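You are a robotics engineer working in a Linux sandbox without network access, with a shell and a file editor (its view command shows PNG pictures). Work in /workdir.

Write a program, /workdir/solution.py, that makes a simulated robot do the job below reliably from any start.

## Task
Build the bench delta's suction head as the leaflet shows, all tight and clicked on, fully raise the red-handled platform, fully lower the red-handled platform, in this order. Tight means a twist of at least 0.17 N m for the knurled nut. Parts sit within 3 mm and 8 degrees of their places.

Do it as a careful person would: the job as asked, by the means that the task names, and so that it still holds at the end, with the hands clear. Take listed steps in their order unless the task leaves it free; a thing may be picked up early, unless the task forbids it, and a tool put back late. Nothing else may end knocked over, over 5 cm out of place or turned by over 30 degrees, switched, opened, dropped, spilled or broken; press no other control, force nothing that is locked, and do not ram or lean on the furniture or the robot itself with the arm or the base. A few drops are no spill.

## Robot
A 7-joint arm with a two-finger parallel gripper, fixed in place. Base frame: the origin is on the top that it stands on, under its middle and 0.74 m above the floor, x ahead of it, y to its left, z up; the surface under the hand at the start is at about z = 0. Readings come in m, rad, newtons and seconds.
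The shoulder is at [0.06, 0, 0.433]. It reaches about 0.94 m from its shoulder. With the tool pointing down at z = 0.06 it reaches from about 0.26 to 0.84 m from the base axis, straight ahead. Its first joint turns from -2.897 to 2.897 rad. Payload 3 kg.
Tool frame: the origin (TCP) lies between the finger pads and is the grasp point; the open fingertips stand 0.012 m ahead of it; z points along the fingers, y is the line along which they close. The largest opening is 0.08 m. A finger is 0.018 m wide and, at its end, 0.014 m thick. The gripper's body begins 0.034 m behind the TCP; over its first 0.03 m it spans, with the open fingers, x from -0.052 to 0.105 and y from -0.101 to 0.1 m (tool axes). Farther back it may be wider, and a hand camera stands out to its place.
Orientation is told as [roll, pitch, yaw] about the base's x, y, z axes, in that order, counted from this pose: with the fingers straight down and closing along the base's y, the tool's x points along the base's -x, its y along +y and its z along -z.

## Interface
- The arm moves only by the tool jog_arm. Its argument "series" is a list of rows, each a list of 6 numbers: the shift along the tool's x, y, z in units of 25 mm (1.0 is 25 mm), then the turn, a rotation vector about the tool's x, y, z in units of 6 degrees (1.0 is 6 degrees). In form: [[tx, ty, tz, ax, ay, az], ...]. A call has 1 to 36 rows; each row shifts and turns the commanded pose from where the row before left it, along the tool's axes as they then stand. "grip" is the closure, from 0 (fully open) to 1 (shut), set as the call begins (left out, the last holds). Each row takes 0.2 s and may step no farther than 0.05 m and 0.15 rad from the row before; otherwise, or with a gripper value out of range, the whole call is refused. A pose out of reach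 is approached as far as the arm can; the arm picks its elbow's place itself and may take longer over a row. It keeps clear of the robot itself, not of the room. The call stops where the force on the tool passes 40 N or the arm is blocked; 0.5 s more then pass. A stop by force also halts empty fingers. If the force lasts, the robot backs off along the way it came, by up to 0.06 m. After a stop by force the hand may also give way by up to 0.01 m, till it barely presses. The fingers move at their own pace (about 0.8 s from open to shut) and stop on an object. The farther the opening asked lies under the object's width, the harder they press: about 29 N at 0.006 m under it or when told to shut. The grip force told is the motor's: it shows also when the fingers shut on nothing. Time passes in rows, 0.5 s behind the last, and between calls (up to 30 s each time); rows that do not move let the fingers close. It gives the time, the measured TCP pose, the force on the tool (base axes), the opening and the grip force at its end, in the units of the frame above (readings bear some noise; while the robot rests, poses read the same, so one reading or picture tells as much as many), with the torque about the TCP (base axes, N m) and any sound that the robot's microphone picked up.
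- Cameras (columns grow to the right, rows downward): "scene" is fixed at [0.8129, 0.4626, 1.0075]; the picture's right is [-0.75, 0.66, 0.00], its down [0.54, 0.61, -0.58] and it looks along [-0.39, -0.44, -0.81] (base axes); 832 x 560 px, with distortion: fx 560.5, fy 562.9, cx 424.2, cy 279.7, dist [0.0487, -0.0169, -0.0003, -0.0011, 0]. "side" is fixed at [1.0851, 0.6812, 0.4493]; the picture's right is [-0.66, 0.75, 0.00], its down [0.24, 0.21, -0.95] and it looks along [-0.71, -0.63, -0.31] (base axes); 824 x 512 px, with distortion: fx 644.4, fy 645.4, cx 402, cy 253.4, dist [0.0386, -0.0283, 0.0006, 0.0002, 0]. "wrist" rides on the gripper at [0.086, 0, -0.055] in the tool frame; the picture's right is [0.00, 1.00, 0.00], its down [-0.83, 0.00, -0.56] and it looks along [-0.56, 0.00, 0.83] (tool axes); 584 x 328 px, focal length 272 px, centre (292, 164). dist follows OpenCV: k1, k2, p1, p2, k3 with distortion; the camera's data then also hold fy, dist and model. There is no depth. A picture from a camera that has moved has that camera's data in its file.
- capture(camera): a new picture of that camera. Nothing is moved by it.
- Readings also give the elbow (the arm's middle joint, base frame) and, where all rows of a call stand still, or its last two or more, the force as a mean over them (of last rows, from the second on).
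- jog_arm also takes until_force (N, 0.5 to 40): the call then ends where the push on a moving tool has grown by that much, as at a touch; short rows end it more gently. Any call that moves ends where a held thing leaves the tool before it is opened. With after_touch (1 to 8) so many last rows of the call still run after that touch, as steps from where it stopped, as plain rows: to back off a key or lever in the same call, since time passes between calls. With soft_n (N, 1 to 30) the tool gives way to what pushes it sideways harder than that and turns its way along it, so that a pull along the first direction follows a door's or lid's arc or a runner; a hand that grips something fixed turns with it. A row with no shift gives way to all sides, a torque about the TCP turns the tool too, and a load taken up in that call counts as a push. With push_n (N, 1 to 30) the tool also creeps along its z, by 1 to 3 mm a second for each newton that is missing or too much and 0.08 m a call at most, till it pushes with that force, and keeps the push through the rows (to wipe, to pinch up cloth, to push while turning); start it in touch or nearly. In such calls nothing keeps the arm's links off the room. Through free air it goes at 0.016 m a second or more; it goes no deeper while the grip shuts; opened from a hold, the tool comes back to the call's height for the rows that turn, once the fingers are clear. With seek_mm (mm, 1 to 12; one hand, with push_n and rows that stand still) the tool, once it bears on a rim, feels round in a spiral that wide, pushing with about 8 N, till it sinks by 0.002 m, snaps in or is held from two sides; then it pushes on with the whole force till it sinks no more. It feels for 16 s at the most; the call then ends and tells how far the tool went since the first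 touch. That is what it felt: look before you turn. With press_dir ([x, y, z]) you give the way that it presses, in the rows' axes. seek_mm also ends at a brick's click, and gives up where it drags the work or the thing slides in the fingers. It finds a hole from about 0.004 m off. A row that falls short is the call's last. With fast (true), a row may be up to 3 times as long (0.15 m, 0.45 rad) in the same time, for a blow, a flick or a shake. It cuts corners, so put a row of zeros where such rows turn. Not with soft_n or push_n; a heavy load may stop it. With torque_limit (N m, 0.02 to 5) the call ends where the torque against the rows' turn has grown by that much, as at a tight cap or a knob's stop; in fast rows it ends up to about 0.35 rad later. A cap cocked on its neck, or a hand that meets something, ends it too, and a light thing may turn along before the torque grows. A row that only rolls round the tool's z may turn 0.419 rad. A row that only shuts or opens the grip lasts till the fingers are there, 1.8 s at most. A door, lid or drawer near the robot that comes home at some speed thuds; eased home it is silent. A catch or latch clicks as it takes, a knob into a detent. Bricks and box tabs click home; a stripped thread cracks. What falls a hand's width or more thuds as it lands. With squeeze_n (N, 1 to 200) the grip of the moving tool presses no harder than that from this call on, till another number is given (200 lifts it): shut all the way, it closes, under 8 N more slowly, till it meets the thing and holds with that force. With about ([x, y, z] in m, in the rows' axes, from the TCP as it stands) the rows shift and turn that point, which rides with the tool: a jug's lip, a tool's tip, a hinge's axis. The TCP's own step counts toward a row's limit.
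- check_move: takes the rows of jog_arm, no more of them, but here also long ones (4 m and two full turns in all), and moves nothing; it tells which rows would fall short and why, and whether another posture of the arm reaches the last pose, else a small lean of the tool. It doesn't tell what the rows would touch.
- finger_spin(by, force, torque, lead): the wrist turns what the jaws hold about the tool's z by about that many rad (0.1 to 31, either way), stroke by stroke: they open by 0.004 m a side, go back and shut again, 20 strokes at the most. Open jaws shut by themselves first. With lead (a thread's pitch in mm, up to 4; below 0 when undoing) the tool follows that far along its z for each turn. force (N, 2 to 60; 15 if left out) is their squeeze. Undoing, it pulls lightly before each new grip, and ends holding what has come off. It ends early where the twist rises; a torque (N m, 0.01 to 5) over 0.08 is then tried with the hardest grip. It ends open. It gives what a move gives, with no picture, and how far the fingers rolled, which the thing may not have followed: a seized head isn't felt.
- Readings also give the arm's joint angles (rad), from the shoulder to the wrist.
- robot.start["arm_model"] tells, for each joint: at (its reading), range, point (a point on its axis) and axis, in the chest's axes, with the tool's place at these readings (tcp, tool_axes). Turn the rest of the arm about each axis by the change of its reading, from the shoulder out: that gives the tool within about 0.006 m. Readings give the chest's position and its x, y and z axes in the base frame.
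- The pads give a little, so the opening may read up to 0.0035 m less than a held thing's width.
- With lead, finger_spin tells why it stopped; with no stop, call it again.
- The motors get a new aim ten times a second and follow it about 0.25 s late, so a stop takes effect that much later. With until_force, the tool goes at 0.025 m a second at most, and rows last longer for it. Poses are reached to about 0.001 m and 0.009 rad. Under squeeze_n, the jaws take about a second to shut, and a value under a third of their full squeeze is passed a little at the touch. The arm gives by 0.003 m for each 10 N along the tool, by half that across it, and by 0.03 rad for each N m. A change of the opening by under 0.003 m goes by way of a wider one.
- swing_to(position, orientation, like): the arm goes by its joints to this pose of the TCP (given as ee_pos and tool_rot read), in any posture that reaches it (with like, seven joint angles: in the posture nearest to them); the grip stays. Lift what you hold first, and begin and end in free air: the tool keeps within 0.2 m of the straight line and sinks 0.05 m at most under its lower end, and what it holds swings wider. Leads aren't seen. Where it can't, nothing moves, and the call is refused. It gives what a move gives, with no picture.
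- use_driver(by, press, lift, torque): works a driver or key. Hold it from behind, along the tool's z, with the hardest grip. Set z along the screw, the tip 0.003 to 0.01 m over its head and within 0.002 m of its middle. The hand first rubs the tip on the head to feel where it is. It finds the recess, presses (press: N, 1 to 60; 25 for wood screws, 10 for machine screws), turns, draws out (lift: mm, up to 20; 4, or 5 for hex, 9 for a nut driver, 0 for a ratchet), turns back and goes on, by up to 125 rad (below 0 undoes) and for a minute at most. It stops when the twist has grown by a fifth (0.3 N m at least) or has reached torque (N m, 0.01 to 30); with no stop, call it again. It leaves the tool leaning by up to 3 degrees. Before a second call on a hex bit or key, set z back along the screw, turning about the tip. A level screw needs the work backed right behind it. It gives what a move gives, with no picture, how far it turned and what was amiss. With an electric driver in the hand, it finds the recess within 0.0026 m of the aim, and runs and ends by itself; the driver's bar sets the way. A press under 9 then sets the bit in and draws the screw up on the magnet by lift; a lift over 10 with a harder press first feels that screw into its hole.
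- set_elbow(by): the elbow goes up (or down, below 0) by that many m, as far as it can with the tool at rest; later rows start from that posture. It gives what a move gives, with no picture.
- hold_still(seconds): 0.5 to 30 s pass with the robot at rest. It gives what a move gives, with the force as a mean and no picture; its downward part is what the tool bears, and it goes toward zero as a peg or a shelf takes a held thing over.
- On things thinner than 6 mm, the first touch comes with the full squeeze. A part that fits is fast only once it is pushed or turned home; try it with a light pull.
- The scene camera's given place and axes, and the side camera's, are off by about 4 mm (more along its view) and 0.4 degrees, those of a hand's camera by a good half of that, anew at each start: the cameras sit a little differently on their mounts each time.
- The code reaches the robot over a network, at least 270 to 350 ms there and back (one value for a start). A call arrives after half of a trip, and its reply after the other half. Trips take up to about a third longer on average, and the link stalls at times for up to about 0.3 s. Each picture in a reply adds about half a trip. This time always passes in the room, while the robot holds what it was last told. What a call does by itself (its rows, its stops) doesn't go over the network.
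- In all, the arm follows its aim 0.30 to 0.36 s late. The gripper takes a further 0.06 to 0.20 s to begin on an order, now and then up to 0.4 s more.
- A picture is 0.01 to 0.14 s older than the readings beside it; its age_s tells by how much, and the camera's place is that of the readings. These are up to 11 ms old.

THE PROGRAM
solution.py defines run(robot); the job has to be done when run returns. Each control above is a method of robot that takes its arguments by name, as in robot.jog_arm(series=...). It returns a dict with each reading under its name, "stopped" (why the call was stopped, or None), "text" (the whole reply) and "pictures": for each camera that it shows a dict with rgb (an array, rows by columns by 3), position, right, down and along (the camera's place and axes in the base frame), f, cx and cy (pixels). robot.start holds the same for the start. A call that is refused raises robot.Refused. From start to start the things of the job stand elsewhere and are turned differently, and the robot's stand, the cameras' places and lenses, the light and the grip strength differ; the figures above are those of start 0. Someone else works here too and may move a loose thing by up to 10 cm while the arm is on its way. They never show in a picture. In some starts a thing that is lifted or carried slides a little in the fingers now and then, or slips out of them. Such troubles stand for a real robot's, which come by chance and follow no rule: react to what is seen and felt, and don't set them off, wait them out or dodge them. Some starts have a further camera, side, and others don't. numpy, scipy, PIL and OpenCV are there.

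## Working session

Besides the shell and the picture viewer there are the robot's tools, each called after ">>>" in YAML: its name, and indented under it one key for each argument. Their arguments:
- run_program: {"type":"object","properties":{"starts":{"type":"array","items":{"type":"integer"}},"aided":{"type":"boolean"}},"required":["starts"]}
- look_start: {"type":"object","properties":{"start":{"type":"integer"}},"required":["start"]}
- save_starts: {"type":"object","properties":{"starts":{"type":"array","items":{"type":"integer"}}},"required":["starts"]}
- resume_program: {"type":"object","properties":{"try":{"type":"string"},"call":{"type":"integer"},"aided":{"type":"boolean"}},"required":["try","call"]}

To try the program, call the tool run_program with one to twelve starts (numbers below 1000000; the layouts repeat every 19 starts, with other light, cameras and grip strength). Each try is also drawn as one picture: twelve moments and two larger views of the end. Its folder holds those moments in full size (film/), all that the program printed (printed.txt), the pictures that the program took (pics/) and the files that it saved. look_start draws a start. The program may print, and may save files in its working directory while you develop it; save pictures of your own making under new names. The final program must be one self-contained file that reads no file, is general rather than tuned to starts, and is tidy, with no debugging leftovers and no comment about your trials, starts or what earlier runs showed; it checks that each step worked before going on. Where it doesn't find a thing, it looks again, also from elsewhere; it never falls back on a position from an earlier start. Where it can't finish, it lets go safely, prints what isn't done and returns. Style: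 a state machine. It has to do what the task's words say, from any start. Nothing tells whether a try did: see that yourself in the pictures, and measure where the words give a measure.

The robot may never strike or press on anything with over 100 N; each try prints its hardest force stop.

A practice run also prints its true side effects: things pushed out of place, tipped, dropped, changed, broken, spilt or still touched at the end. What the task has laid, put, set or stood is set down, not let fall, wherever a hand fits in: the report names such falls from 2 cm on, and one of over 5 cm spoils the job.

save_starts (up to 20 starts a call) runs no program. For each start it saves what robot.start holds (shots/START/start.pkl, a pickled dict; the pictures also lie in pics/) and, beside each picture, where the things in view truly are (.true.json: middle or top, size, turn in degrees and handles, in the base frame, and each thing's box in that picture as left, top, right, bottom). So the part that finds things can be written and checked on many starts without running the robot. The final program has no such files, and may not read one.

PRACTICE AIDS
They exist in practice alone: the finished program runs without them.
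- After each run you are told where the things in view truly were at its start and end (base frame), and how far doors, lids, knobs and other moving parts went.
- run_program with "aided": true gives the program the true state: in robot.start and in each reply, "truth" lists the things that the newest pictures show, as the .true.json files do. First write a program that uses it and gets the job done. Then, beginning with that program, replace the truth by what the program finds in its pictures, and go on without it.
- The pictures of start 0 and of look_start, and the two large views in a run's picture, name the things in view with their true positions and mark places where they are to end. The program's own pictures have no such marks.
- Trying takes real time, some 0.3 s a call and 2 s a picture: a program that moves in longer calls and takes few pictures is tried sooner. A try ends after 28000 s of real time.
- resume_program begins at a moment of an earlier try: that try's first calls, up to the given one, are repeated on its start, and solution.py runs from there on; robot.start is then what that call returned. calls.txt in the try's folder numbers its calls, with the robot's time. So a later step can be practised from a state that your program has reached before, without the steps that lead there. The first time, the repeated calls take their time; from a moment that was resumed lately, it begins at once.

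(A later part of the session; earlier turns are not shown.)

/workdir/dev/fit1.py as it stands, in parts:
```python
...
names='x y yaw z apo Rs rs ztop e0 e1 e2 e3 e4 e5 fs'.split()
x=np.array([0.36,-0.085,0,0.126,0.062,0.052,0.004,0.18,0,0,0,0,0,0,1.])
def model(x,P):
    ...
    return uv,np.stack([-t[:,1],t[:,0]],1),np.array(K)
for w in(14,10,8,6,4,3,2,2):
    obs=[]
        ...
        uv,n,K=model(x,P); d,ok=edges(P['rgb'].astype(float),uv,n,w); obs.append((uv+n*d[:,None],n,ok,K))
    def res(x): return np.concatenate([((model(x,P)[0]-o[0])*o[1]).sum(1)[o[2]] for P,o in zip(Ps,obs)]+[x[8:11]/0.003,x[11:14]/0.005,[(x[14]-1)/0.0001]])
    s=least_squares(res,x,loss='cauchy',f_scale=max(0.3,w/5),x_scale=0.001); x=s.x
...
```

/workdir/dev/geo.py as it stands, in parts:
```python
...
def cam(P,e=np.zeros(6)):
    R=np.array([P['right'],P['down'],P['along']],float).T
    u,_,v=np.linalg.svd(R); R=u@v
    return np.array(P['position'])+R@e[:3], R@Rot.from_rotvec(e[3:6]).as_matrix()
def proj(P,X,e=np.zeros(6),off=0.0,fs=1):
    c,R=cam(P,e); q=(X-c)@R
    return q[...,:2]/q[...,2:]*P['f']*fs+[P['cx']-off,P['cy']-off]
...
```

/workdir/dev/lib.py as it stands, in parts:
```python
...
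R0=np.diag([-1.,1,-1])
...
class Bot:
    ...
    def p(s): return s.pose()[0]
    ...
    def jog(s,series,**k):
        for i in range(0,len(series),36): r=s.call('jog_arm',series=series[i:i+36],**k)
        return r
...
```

```bash
cd /workdir; sed -e 's/stops so far.*//' -e 's/torque=[^]]*]//' -e 's/finger_gap.*//' -e 's/wrist_force/F/' runs/006_start0/printed.txt | cut -c1-420 | head -42
```

```text
1 jog_arm {} rt1.8 time_s=2.5 ee_pos=[0.422, 0.0975, 0.332] tool_rot=[0.003, 0.002, 0.002] F=[-0.1, 0.2, 0.0]  
[-0.0002  0.0003 -0.0038] [0.243, -0.637, -0.737, 3.032, -0.648, 0.723, 0.131]
[-0.0029  0.0018  0.0023] [0.604, -0.082, -0.826, 2.63, -0.176, 1.004, -0.08]
[ 0.0441  0.0013 -0.0027] [0.429, -0.668, -1.021, 3.032, -0.934, 0.7, 0.309]
[-0.0005  0.0006 -0.0015] [0.777, -0.815, -1.417, 2.63, -0.583, 1.196, -0.569]
[ 0.0241 -0.0382 -0.0003] [0.428, -0.923, -1.023, 3.033, -1.051, 0.965, -0.155]
[-0.0017 -0.0011  0.001 ] [0.738, -0.852, -1.309, 2.897, -1.124, 0.939, -1.127]
[0.0002 0.0012 0.    ] [0.85, -0.983, -1.382, 2.862, -1.215, 1.059, -2.08]
[-0.0018 -0.0004 -0.0013] [0.92, -1.082, -1.339, 2.812, -1.19, 1.183, -2.749]
[0.0004 0.0007 0.0015] [0.522, -0.984, -1.016, 2.737, -0.855, 1.225, -1.41]
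[ 0.0005 -0.0004 -0.0004] [0.323, -0.463, -0.768, 2.993, -0.606, 0.581, 0.661]
[-0.0003  0.0004  0.0012] [0.185, -0.4, -0.553, 2.993, -0.41, 0.531, 1.599]
28 jog_arm {} rt1.3 time_s=49.4 ee_pos=[0.3603, -0.0859, 0.2157] tool_rot=[-0.002, 0.0, 0.007] F=[-0.5, -0.1, 0.7]  
29 jog_arm {} rt2.1 time_s=50.9 ee_pos=[0.36, -0.0857, 0.2166] tool_rot=[-0.002, 0.0, 0.007] F=[-0.1, -0.5, -0.3]  
30 jog_arm {} rt1.0 time_s=52.3 ee_pos=[0.36, -0.0857, 0.2166] tool_rot=[-0.002, 0.0, 0.007] F=[0.1, -0.3, 0.6]  
31 jog_arm {} rt0.9 time_s=53.7 ee_pos=[0.3585, -0.0858, 0.2167] tool_rot=[-0.002, 0.0, 0.007] F=[0.3, -0.5, 0.6]  
32 jog_arm {} rt0.9 time_s=55.2 ee_pos=[0.3586, -0.0858, 0.2167] tool_rot=[-0.002, 0.0, 0.007] F=[0.4, -0.1, 0.3]  
33 jog_arm {} rt1.7 time_s=56.6 ee_pos=[0.3592, -0.0852, 0.2155] tool_rot=[-0.002, 0.0, 0.007] F=[-0.2, -0.1, 0.2]  
34 jog_arm {} rt1.1 time_s=58.0 ee_pos=[0.3592, -0.0852, 0.2155] tool_rot=[-0.002, 0.0, 0.007] F=[0.1, 0.0, 0.2]  
35 jog_arm {} rt1.1 time_s=59.4 ee_pos=[0.3593, -0.0865, 0.2158] tool_rot=[-0.002, 0.0, 0.007] F=[0.5, -0.6, 0.0]  
36 capture {'camera': 'wrist'} rt1.3 taken=
37 jog_arm {'until_force': 2} rt2.0 stopped=stopped in row 7: the force on the tool changed by as much as was asked; the commanded pose now lies on the row's line, as far along as the tool got time_s=62.1 ee_pos=[0.3593, -0.0867, 0.2081] tool_rot=[-0.002, 0.0, 0.007] F=[0.6, -0.4, 1.0]  
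38 hold_still {'seconds': 0.5} rt2.6 time_s=63.5 ee_pos=[0.3592, -0.0867, 0.2081] tool_rot=[-0.002, 0.0, 0.007] F=[0.2, -0.1, 0.0] mean force=[-0.06, 0.12, 0.34]  
39 capture {'camera': 'wrist'} rt1.7 taken=
40 jog_arm {} rt2.6 time_s=65.9 ee_pos=[0.3592, -0.0867, 0.2081] tool_rot=[-0.002, 0.0, 0.007] F=[-1.2, 0.9, 3.9] mean force=[-1.51, 0.15, 3.61]  
41 jog_arm {} rt1.9 stopped=stopped in row 3: the force on the tool passed its limit at 40 N (the readings are from after the stop); the commanded pose is now the measured one time_s=67.4 ee_pos=[0.3595, -0.0859, 0.2085] tool_rot=[-0.003, 0.003, 0.009] F=[1.8, -0.4, -2.2] mean force=[-2.27, -0.86, 6.11]  
42 jog_arm {} rt3.4 time_s=69.8 ee_pos=[0.3599, -0.0859, 0.2083] tool_rot=[0.0, 0.0, 0.007] F=[-0.1, -0.8, 3.8] mean force=[-1.21, 0.23, 4.43]  
43 capture {'camera': 'wrist'} rt1.7 taken=
44 jog_arm {} rt1.8 time_s=72.1 ee_pos=[0.3589, -0.0853, 0.2272] tool_rot=[-0.002, 0.0, 0.007] F=[-0.7, 0.6, -0.4] mean force=[0.06, 0.1, 0.14]  
45 jog_arm {} rt2.9 time_s=75.7 ee_pos=[0.4018, -0.0857, 0.2151] tool_rot=[0.005, 0.0, 1.573] F=[0.0, 0.4, -0.5]  
46 jog_arm {} rt1.8 time_s=77.1 ee_pos=[0.3992, -0.0859, 0.2148] tool_rot=[-0.005, 0.0, 1.571] F=[0.7, 0.1, 0.2]  
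47 jog_arm {} rt1.1 time_s=78.5 ee_pos=[0.3992, -0.0861, 0.2159] tool_rot=[-0.003, 0.0, 1.571] F=[-0.2, 0.0, 0.4]  
48 jog_arm {} rt1.3 time_s=80.0 ee_pos=[0.3992, -0.0839, 0.1768] tool_rot=[0.002, -0.007, 1.569] F=[0.4, 0.7, -0.5]  
49 jog_arm {'until_force': 2} rt2.4 stopped=stopped in row 9: the force on the tool changed by as much as was asked; the commanded pose now lies on the row's line, as far along as the tool got time_s=82.7 ee_pos=[0.3987, -0.0854, 0.1613] tool_rot=[0.009, 0.0, 1.569] F=[-0.4, -0.2, 1.7]  
50 hold_still {'seconds': 0.5} rt2.2 time_s=84.1 ee_pos=[0.3992, -0.086, 0.1615] tool_rot=[0.009, 0.0, 1.569] F=[0.5, 0.1, 0.9] mean force=[0.13, 0.07, 0.77]  
51 jog_arm {} rt1.5 time_s=85.9 ee_pos=[0.3984, -0.0875, 0.2393] tool_rot=[0.007, 0.002, 1.571] F=[0.2, 1.1, -0.9]  
52 jog_arm {} rt3.1 time_s=90.3 ee_pos=[0.4521, 0.3218, 0.2556] tool_rot=[0.002, -0.005, 0.002] F=[0.1, 0.7, 0.6]  
53 jog_arm {} rt3.2 time_s=93.7 ee_pos=[0.4492, 0.3236, 0.025] tool_rot=[-0.002, 0.0, -0.002] F=[-0.5, -0.6, 0.4]  
54 jog_arm {} rt1.3 time_s=95.3 ee_pos=[0.4496, 0.3192, 0.0251] tool_rot=[-0.002, 0.0, -0.002] F=[-0.4, -1.5, 0.2]  
55 jog_arm {} rt1.1 time_s=96.7 ee_pos=[0.4499, 0.32, 0.0243] tool_rot=[0.005, 0.007, -0.002] F=[0.6, 0.3, 0.0]  
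56 jog_arm {'until_force': 2} rt2.8 stopped=stopped in row 8: the force on the tool changed by as much as was asked; the commanded pose now lies on the row's line, as far along as the tool got time_s=99.2 ee_pos=[0.4494, 0.3169, 0.0125] tool_rot=[0.003, 0.007, -0.002] F=[-0.2, 1.0, -0.3]  
57 hold_still {'seconds': 0.5} rt1.2 time_s=100.6 ee_pos=[0.4501, 0.3177, 0.0124] tool_rot=[0.005, 0.007, -0.002] F=[0.1, -0.3, -0.9] mean force=[-0.03, -0.06, 0.08]  
```

```bash
cd /workdir/dev; sed -i -e "s#^Ps=.*#Ps=[p for p in pickle.load(open('/workdir/runs/006_start0/log.pkl','rb')) if p['tag']=='cal']#" -e 's/0.126,0.062,0.052,0.004,0.18,0,0,0,0,0,0,1./0.14,0.06,0.052,0.0038,0.196,-0.0016,0.002,0.004,0,0,0,1./' -e 's/for w in(14,10,8,6,4,3,2,2)/for w in(5,4,3,2,2,2)/' -e 's/x\[8:11\]\/0.003/x[8:11]\/0.01/' -e 's/(x\[14\]-1)\/0.0001/(x[14]-1)\/0.05/' fit1.py; python3 fit1.py
```

```text
5 0.23687844830855956 {'x': 0.35959, 'y': -0.0857, 'yaw': -0.00103, 'z': 0.13702, 'apo': 0.06132, 'Rs': 0.05275, 'rs': 0.00378, 'ztop': 0.19598, 'e0': -0.00143, 'e1': 0.00029, 'e2': 0.00508, 'e3': -0.00533, 'e4': 0.00032, 'e5': 0.00183, 'fs': 0.98806}
4 0.23001792217999262 {'x': 0.35957, 'y': -0.08569, 'yaw': -0.00085, 'z': 0.13692, 'apo': 0.06134, 'Rs': 0.05275, 'rs': 0.00379, 'ztop': 0.19601, 'e0': -0.00144, 'e1': 0.00032, 'e2': 0.005, 'e3': -0.00508, 'e4': 0.00036, 'e5': 0.0017, 'fs': 0.98868}
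3 0.221520367954595 {'x': 0.35958, 'y': -0.08569, 'yaw': -0.00098, 'z': 0.13699, 'apo': 0.06124, 'Rs': 0.05269, 'rs': 0.00379, 'ztop': 0.19593, 'e0': -0.00143, 'e1': 0.00027, 'e2': 0.00509, 'e3': -0.00535, 'e4': 0.00032, 'e5': 0.00185, 'fs': 0.9894}
2 0.213908868484036 {'x': 0.35958, 'y': -0.08569, 'yaw': -0.0011, 'z': 0.13706, 'apo': 0.06111, 'Rs': 0.05262, 'rs': 0.00379, 'ztop': 0.19586, 'e0': -0.00143, 'e1': 0.00027, 'e2': 0.00519, 'e3': -0.00539, 'e4': 0.00035, 'e5': 0.00193, 'fs': 0.99048}
2 0.21441807724345407 {'x': 0.35958, 'y': -0.08569, 'yaw': -0.00106, 'z': 0.13706, 'apo': 0.06111, 'Rs': 0.05261, 'rs': 0.00379, 'ztop': 0.19585, 'e0': -0.00143, 'e1': 0.00027, 'e2': 0.0052, 'e3': -0.00539, 'e4': 0.00035, 'e5': 0.00188, 'fs': 0.99048}
2 0.21427004644679865 {'x': 0.35958, 'y': -0.08569, 'yaw': -0.00106, 'z': 0.13706, 'apo': 0.0611, 'Rs': 0.05261, 'rs': 0.00379, 'ztop': 0.19585, 'e0': -0.00143, 'e1': 0.00027, 'e2': 0.0052, 'e3': -0.00539, 'e4': 0.00035, 'e5': 0.00188, 'fs': 0.99049}
[np.float64(0.22), np.float64(0.14), np.float64(0.2), np.float64(0.44)]
[np.float64(0.3), np.float64(0.24), np.float64(0.19), np.float64(0.1)]
[np.float64(0.14), np.float64(0.18), np.float64(0.18), np.float64(0.11)]
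[np.float64(0.1), np.float64(0.12), np.float64(0.17), np.float64(0.24)]
[np.float64(0.14), np.float64(0.19), np.float64(0.2), np.float64(0.22)]
[np.float64(0.36), np.float64(0.36), np.float64(0.2), np.float64(0.19)]
[np.float64(0.35), np.float64(0.18), np.float64(0.28), np.float64(0.07)]
[np.float64(0.16), np.float64(0.38), np.float64(0.49), np.float64(0.43)]
[np.float64(0.18), np.float64(0.13), np.float64(0.21), np.float64(0.16)]
[np.float64(0.27), np.float64(0.18), np.float64(0.5), np.float64(0.44)]
[np.float64(0.24), np.float64(0.17), np.float64(0.35), np.float64(0.07)]
```

```bash
cd /workdir; cat > solution.py <<'E'
import sys; sys.path.insert(0,'/workdir/dev')
from lib import *
def run(robot):
    b=Bot(robot); b.quiet=True
    cmd=b.p.copy()
    def mv(d,n=1,tail=0,**k):
        nonlocal cmd
        d=np.array(d,float); cmd=cmd+d
        b.jog([[float(v) for v in R0.T@d/n/0.025]+[0,0,0]]*n+[[0]*6]*tail,**k)
        print(np.round(d*1000,1),'err',np.round((b.p-cmd)*1000,1),b.r['tool_rot'],b.r['joint angles'],b.r['time_s'])
    mv((0.2,-0.1,-0.2),8); mv((0,0,0),3); mv((0,0,0),3)
    for ax in range(3):
        for sg in(1,1,1,1,1,1,-1,-1,-1,-1,-1,-1): mv(np.eye(3)[ax]*sg*0.0005)
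    for i in range(8): mv((0,0,-0.003))
    for d in[(0,0.05,0),(0,-0.05,0),(0,-0.05,0),(0,0.05,0),(0.05,0,0),(-0.05,0,0),(0,0,0.05),(0,0,-0.05)]: mv(d,3); mv((0,0,0),2)
E
```

```text
(no output)
```

>>> run_program:
  starts: [0]
  aided: true

```text
start 0: the program ran to its end; ended at 85 s after 63 calls; force stops 0; side effects: none; picture: runs/007_start0/film.png
truly, at the start (base frame, m): bench delta middle [0.36, -0.085, 0.035], turned 90.0 degrees; star gasket middle [0.449, -0.375, 0.023], turned 89.0 degrees; star manifold middle [0.314, -0.412, 0.014], turned 68.0 degrees; brass filter middle [0.284, 0.16, 0.015], turned 33.0 degrees; brass filter middle [0.338, 0.284, 0.007], turned -101.0 degrees; brass filter middle [0.273, 0.264, 0.015], turned -37.0 degrees; blue ejector middle [0.19, 0.319, 0.007], turned -118.0 degrees; knurled nut middle [0.504, 0.017, 0.007], turned -147.0 degrees; knurled nut middle [0.544, 0.333, 0.007], turned -57.0 degrees; knurled nut middle [0.267, 0.203, 0.015], turned 126.0 degrees; knurled nut middle [0.543, 0.172, 0.007], turned -101.0 degrees; small suction cup middle [0.546, 0.257, 0.014], turned 3.0 degrees; small suction cup middle [0.394, 0.167, 0.022], turned 32.0 degrees; small suction cup middle [0.349, 0.334, 0.014], turned -5.0 degrees; white muffler middle [0.501, 0.161, 0.019], turned 149.0 degrees; red-handled platform middle [0.373, -0.085, 0.137], slid to 0.0001 (shut 0.0, open 0.06)
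truly, at the end (base frame, m): bench delta middle [0.36, -0.085, 0.035], turned 90.0 degrees; star gasket middle [0.449, -0.375, 0.023], turned 89.0 degrees; star manifold middle [0.314, -0.412, 0.014], turned 68.0 degrees; brass filter middle [0.284, 0.16, 0.015], turned 33.0 degrees; brass filter middle [0.338, 0.284, 0.007], turned -101.0 degrees; brass filter middle [0.273, 0.264, 0.015], turned -37.0 degrees; blue ejector middle [0.19, 0.319, 0.007], turned -118.0 degrees; knurled nut middle [0.504, 0.017, 0.007], turned -147.0 degrees; knurled nut middle [0.544, 0.333, 0.007], turned -57.0 degrees; knurled nut middle [0.267, 0.203, 0.015], turned 126.0 degrees; knurled nut middle [0.543, 0.172, 0.007], turned -101.0 degrees; small suction cup middle [0.546, 0.257, 0.014], turned 3.0 degrees; small suction cup middle [0.394, 0.167, 0.022], turned 32.0 degrees; small suction cup middle [0.349, 0.334, 0.014], turned -5.0 degrees; white muffler middle [0.501, 0.161, 0.019], turned 149.0 degrees; red-handled platform middle [0.373, -0.085, 0.137], slid to 0.0001 (shut 0.0, open 0.06)
truly, parts that move: red-handled platform slides from 0 (shut) to 60 (open) mm: 0.1 at the start, 0.1 to 0.1 on the way, 0.1 at the end
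7 0.8] [0.0, 0.0, 0.0] [0.771, 0.23, -0.148, 2.356, 0.063, 0.56, 0.574] 51.0
[ 0.  0. -3.] err [0.2 0.6 1.6] [0.0, 0.0, 0.0] [0.77, 0.234, -0.147, 2.356, 0.065, 0.555, 0.572] 52.2
[ 0.  0. -3.] err [0.  0.6 1.5] [0.0, 0.0, 0.0] [0.77, 0.243, -0.145, 2.356, 0.066, 0.548, 0.571] 53.5
[ 0.  0. -3.] err [0.3 0.7 0.5] [0.0, 0.0, 0.0] [0.768, 0.251, -0.143, 2.356, 0.07, 0.538, 0.569] 54.7
[ 0.  0. -3.] err [0.4 0.8 0.5] [0.0, 0.0, 0.0] [0.766, 0.258, -0.143, 2.354, 0.072, 0.531, 0.567] 55.9
[ 0.  0. -3.] err [-0.4 -0.1  0.5] [0.0, 0.0, 0.0] [0.766, 0.264, -0.141, 2.358, 0.073, 0.522, 0.565] 57.1
[ 0.  0. -3.] err [ 0.3 -0.8  0.2] [0.0, 0.0, 0.0] [0.763, 0.272, -0.14, 2.358, 0.077, 0.517, 0.562] 58.4
[ 0.  0. -3.] err [ 0.  -0.9  0. ] [0.0, 0.0, 0.0] [0.763, 0.279, -0.138, 2.356, 0.079, 0.508, 0.56] 59.6
[ 0. 50.  0.] err [-1.   0.5 -0.3] [-0.002, 0.0, 0.0] [0.812, 0.346, -0.113, 2.25, 0.072, 0.552, 0.646] 61.2
[0. 0. 0.] err [-0.9  0.3 -0.1] [0.0, 0.0, 0.0] [0.81, 0.344, -0.112, 2.25, 0.072, 0.55, 0.644] 62.6
[  0. -50.   0.] err [-0.7 -1.   0.5] [0.001, 0.0, 0.0] [0.752, 0.278, -0.129, 2.36, 0.075, 0.506, 0.564] 64.2
[0. 0. 0.] err [-0.7 -1.   0.4] [0.0, 0.0, 0.0] [0.754, 0.278, -0.131, 2.36, 0.073, 0.508, 0.565] 65.6
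[  0. -50.   0.] err [0.  0.1 0.2] [0.001, 0.0, 0.0] [0.695, 0.223, -0.152, 2.45, 0.075, 0.471, 0.48] 67.4
[0. 0. 0.] err [0.  0.1 0.1] [0.0, 0.0, 0.0] [0.695, 0.223, -0.152, 2.449, 0.073, 0.473, 0.482] 68.9
[ 0. 50.  0.] err [-0.7  1.2 -1.2] [-0.002, 0.0, 0.0] [0.794, 0.286, -0.166, 2.354, 0.094, 0.51, 0.553] 70.5
[0. 0. 0.] err [-0.4  1.  -0.9] [0.0, 0.0, 0.0] [0.794, 0.284, -0.166, 2.354, 0.096, 0.508, 0.552] 71.9
[50.  0.  0.] err [-1.   1.5  0.5] [0.0, 0.002, 0.0] [0.738, 0.372, -0.164, 2.206, 0.112, 0.572, 0.49] 73.6
[0. 0. 0.] err [-1.2  1.5  0.5] [0.0, 0.0, 0.0] [0.74, 0.37, -0.166, 2.208, 0.11, 0.571, 0.492] 75.0
[-50.   0.   0.] err [-0.3  1.6  0.4] [0.0, -0.002, 0.0] [0.787, 0.281, -0.157, 2.354, 0.089, 0.51, 0.557] 76.6
[0. 0. 0.] err [-0.2  1.4  0.4] [0.0, 0.0, 0.0] [0.785, 0.281, -0.157, 2.354, 0.089, 0.511, 0.557] 78.1
[ 0.  0. 50.] err [ 0.4  0.7 -1.8] [0.0, 0.0, 0.0] [0.791, 0.171, -0.169, 2.351, 0.049, 0.623, 0.583] 79.8
[0. 0. 0.] err [ 0.3  1.  -1.6] [0.0, 0.0, 0.0] [0.791, 0.171, -0.169, 2.349, 0.049, 0.625, 0.585] 81.2
[  0.   0. -50.] err [ 0.8 -0.5 -0.1] [0.0, 0.0, 0.0] [0.773, 0.283, -0.15, 2.354, 0.086, 0.51, 0.555] 82.9
[0. 0. 0.] err [ 0.8 -0.7  0.2] [0.0, 0.0, 0.0] [0.773, 0.281, -0.15, 2.354, 0.086, 0.51, 0.555] 84.3
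```

```bash
cd /workdir; head -40 runs/007_start0/printed.txt | cut -c1-130
```

```text
[ 200. -100. -200.] err [ 1.8 -1.6  1.8] [0.0, 0.002, 0.0] [0.77, 0.222, -0.154, 2.354, 0.065, 0.572, 0.567] 2.5
[0. 0. 0.] err [ 1.7 -1.6  1.6] [0.0, 0.0, 0.0] [0.771, 0.222, -0.154, 2.354, 0.063, 0.569, 0.569] 4.1
[0. 0. 0.] err [ 1.7 -1.6  1.6] [0.0, 0.0, 0.0] [0.771, 0.222, -0.154, 2.354, 0.063, 0.569, 0.569] 5.7
[0.5 0.  0. ] err [ 1.2 -1.6  1.6] [0.0, 0.0, 0.0] [0.771, 0.222, -0.154, 2.354, 0.063, 0.569, 0.569] 7.0
[0.5 0.  0. ] err [ 0.6 -0.1  0.7] [0.0, 0.0, 0.0] [0.773, 0.225, -0.152, 2.353, 0.063, 0.567, 0.571] 8.1
[0.5 0.  0. ] err [ 0.9 -1.1  0.5] [0.0, 0.0, 0.0] [0.771, 0.225, -0.154, 2.353, 0.065, 0.567, 0.569] 9.4
[0.5 0.  0. ] err [ 1.  -0.2  0.3] [0.0, 0.0, 0.0] [0.771, 0.229, -0.152, 2.349, 0.065, 0.569, 0.569] 10.6
[0.5 0.  0. ] err [1.2 0.4 0.4] [0.0, 0.0, 0.0] [0.771, 0.23, -0.152, 2.346, 0.065, 0.569, 0.569] 11.9
[0.5 0.  0. ] err [0.7 0.4 0.4] [0.0, 0.0, 0.0] [0.771, 0.23, -0.152, 2.346, 0.065, 0.569, 0.569] 13.2
[-0.5 -0.  -0. ] err [-0.3  0.5  0.2] [0.0, 0.0, 0.0] [0.771, 0.229, -0.152, 2.349, 0.063, 0.567, 0.571] 14.4
[-0.5 -0.  -0. ] err [-0.5  1.2 -0.6] [0.0, 0.0, 0.0] [0.773, 0.229, -0.15, 2.351, 0.065, 0.565, 0.572] 15.6
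[-0.5 -0.  -0. ] err [-0.3  0.1  0.6] [0.0, 0.0, 0.0] [0.773, 0.225, -0.152, 2.353, 0.063, 0.567, 0.572] 16.8
[-0.5 -0.  -0. ] err [-0.1  0.3  0.5] [0.0, 0.0, 0.0] [0.773, 0.225, -0.152, 2.353, 0.063, 0.567, 0.572] 18.1
[-0.5 -0.  -0. ] err [ 0.2  0.6 -0.6] [0.0, 0.0, 0.0] [0.773, 0.227, -0.15, 2.354, 0.063, 0.564, 0.572] 19.3
[-0.5 -0.  -0. ] err [ 0.6  0.6 -0.6] [0.0, 0.0, 0.0] [0.773, 0.227, -0.15, 2.354, 0.063, 0.564, 0.572] 20.5
[0.  0.5 0. ] err [ 0.6  0.1 -0.6] [0.0, 0.0, 0.0] [0.773, 0.227, -0.15, 2.354, 0.063, 0.564, 0.572] 21.7
[0.  0.5 0. ] err [ 0.   0.2 -0.6] [0.0, 0.0, 0.0] [0.775, 0.227, -0.15, 2.354, 0.063, 0.564, 0.576] 22.9
[0.  0.5 0. ] err [ 0.1 -0.4  0.4] [0.0, 0.0, 0.0] [0.775, 0.223, -0.15, 2.354, 0.063, 0.565, 0.576] 24.1
[0.  0.5 0. ] err [-0.3  0.4  0.4] [0.0, 0.0, 0.0] [0.775, 0.225, -0.15, 2.353, 0.063, 0.567, 0.578] 25.3
[0.  0.5 0. ] err [-0.8  0.5 -0.6] [0.0, 0.0, 0.0] [0.777, 0.227, -0.148, 2.353, 0.063, 0.565, 0.579] 26.6
[0.  0.5 0. ] err [-0.6 -0.2 -0.3] [0.0, 0.0, 0.0] [0.777, 0.227, -0.148, 2.353, 0.063, 0.565, 0.579] 27.8
[-0.  -0.5 -0. ] err [-0.6  0.3 -0.3] [0.0, 0.0, 0.0] [0.777, 0.227, -0.148, 2.353, 0.063, 0.565, 0.579] 29.0
[-0.  -0.5 -0. ] err [ 0.5  0.3 -1.1] [0.0, 0.0, 0.0] [0.775, 0.23, -0.148, 2.351, 0.063, 0.564, 0.576] 30.3
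[-0.  -0.5 -0. ] err [-0.3  0.  -0.5] [0.0, 0.0, 0.0] [0.775, 0.225, -0.15, 2.354, 0.063, 0.564, 0.576] 31.6
[-0.  -0.5 -0. ] err [ 0.4 -0.3 -0.5] [0.0, 0.0, 0.0] [0.773, 0.227, -0.15, 2.354, 0.063, 0.564, 0.574] 32.7
[-0.  -0.5 -0. ] err [ 0.3  0.3 -0.5] [0.0, 0.0, 0.0] [0.773, 0.227, -0.15, 2.354, 0.063, 0.564, 0.574] 34.0
[-0.  -0.5 -0. ] err [ 0.5 -0.5  0.6] [0.0, 0.0, 0.0] [0.771, 0.223, -0.15, 2.356, 0.063, 0.565, 0.572] 35.2
[0.  0.  0.5] err [ 0.4 -0.2 -0.1] [0.0, 0.0, 0.0] [0.771, 0.223, -0.15, 2.356, 0.063, 0.565, 0.572] 36.4
[0.  0.  0.5] err [-0.3  0.4  0. ] [0.0, 0.0, 0.0] [0.773, 0.222, -0.15, 2.356, 0.061, 0.567, 0.576] 37.6
[0.  0.  0.5] err [-0.9 -0.4  0.6] [0.0, 0.0, 0.0] [0.773, 0.216, -0.15, 2.36, 0.059, 0.569, 0.576] 38.8
[0.  0.  0.5] err [-0.8 -0.3 -0.2] [0.0, 0.0, 0.0] [0.773, 0.218, -0.15, 2.36, 0.059, 0.569, 0.576] 40.0
[0.  0.  0.5] err [-0.8 -0.2  0.4] [0.0, 0.0, 0.0] [0.773, 0.215, -0.15, 2.36, 0.059, 0.571, 0.576] 41.2
[0.  0.  0.5] err [-0.2  0.5  1. ] [0.0, 0.0, 0.0] [0.773, 0.215, -0.15, 2.356, 0.059, 0.574, 0.578] 42.4
[-0.  -0.  -0.5] err [-0.1  0.5  1.6] [0.0, 0.0, 0.0] [0.773, 0.215, -0.15, 2.354, 0.059, 0.574, 0.578] 43.7
[-0.  -0.  -0.5] err [ 1.   0.  -0.2] [0.0, 0.0, 0.0] [0.771, 0.22, -0.15, 2.354, 0.061, 0.569, 0.574] 44.9
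[-0.  -0.  -0.5] err [ 0.1 -0.9  0.4] [0.0, 0.0, 0.0] [0.771, 0.218, -0.15, 2.358, 0.061, 0.567, 0.574] 46.1
[-0.  -0.  -0.5] err [-0.8  0.   0.7] [0.0, 0.0, 0.0] [0.773, 0.218, -0.15, 2.36, 0.059, 0.567, 0.576] 47.3
[-0.  -0.  -0.5] err [0.  0.7 0.3] [0.0, 0.0, 0.0] [0.771, 0.223, -0.148, 2.356, 0.061, 0.567, 0.576] 48.6
[-0.  -0.  -0.5] err [0.  0.7 0.8] [0.0, 0.0, 0.0] [0.771, 0.222, -0.148, 2.356, 0.061, 0.567, 0.576] 49.8
[ 0.  0. -3.] err [0.1 0.7 0.8] [0.0, 0.0, 0.0] [0.771, 0.23, -0.148, 2.356, 0.063, 0.56, 0.574] 51.0
```

```bash
cd /workdir/dev; cat > rect.py <<'E'
from geo import *
L=pickle.load(open('/workdir/runs/004_start0/log.pkl','rb'))
e=np.array([-0.00143,0.00027,0.0052,-0.00539,0.00035,0.00188]); fs=0.9905
def rect(P,o,u,v,hw,hh,s=8000):
    a=np.arange(-hw,hw,1/s); b=np.arange(-hh,hh,1/s)
    X=np.array(o)+a[None,:,None]*np.array(u)+b[:,None,None]*np.array(v)
    uv=proj(P,X,e,0.5,fs).astype(np.float32)
    im=cv2.remap(P['rgb'][...,::-1].copy(),uv[...,0],uv[...,1],cv2.INTER_CUBIC)
    im=(255*(im/255.)**0.7).astype(np.uint8)
    for k in np.arange(-0.1,0.1,0.005):
        c=(0,255,0) if abs(k)<1e-6 else (255,255,255)
        for j in np.arange(-0.1,0.1,0.005): cv2.circle(im,(int((k+hw)*s),int((j+hh)*s)),1,(0,255,0) if abs(k*j)<1e-9 else (255,255,255),-1)
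    return im
a=rect(L[12],(0.449-0.013,-0.375,0.025),(0,1,0),(1,0,0),0.06,0.06,6000)
S=pickle.load(open('/workdir/runs/004_start0/log.pkl','rb'))
def side(P,c):
    eye,_=cam(P,e); d=np.array(c)-eye; d[2]=0; d/=np.linalg.norm(d)
    return rect(P,c,(-d[1],d[0],0),(0,0,-1),0.02,0.03,12000)
cv2.imwrite('/workdir/v/a.png',np.hstack([a[:720],side(L[5],(0.546,0.257,0.015))[:720],side(L[1],(0.501,0.161,0.018))[:720]]))
E
python3 rect.py
```

```text
(no output)
```

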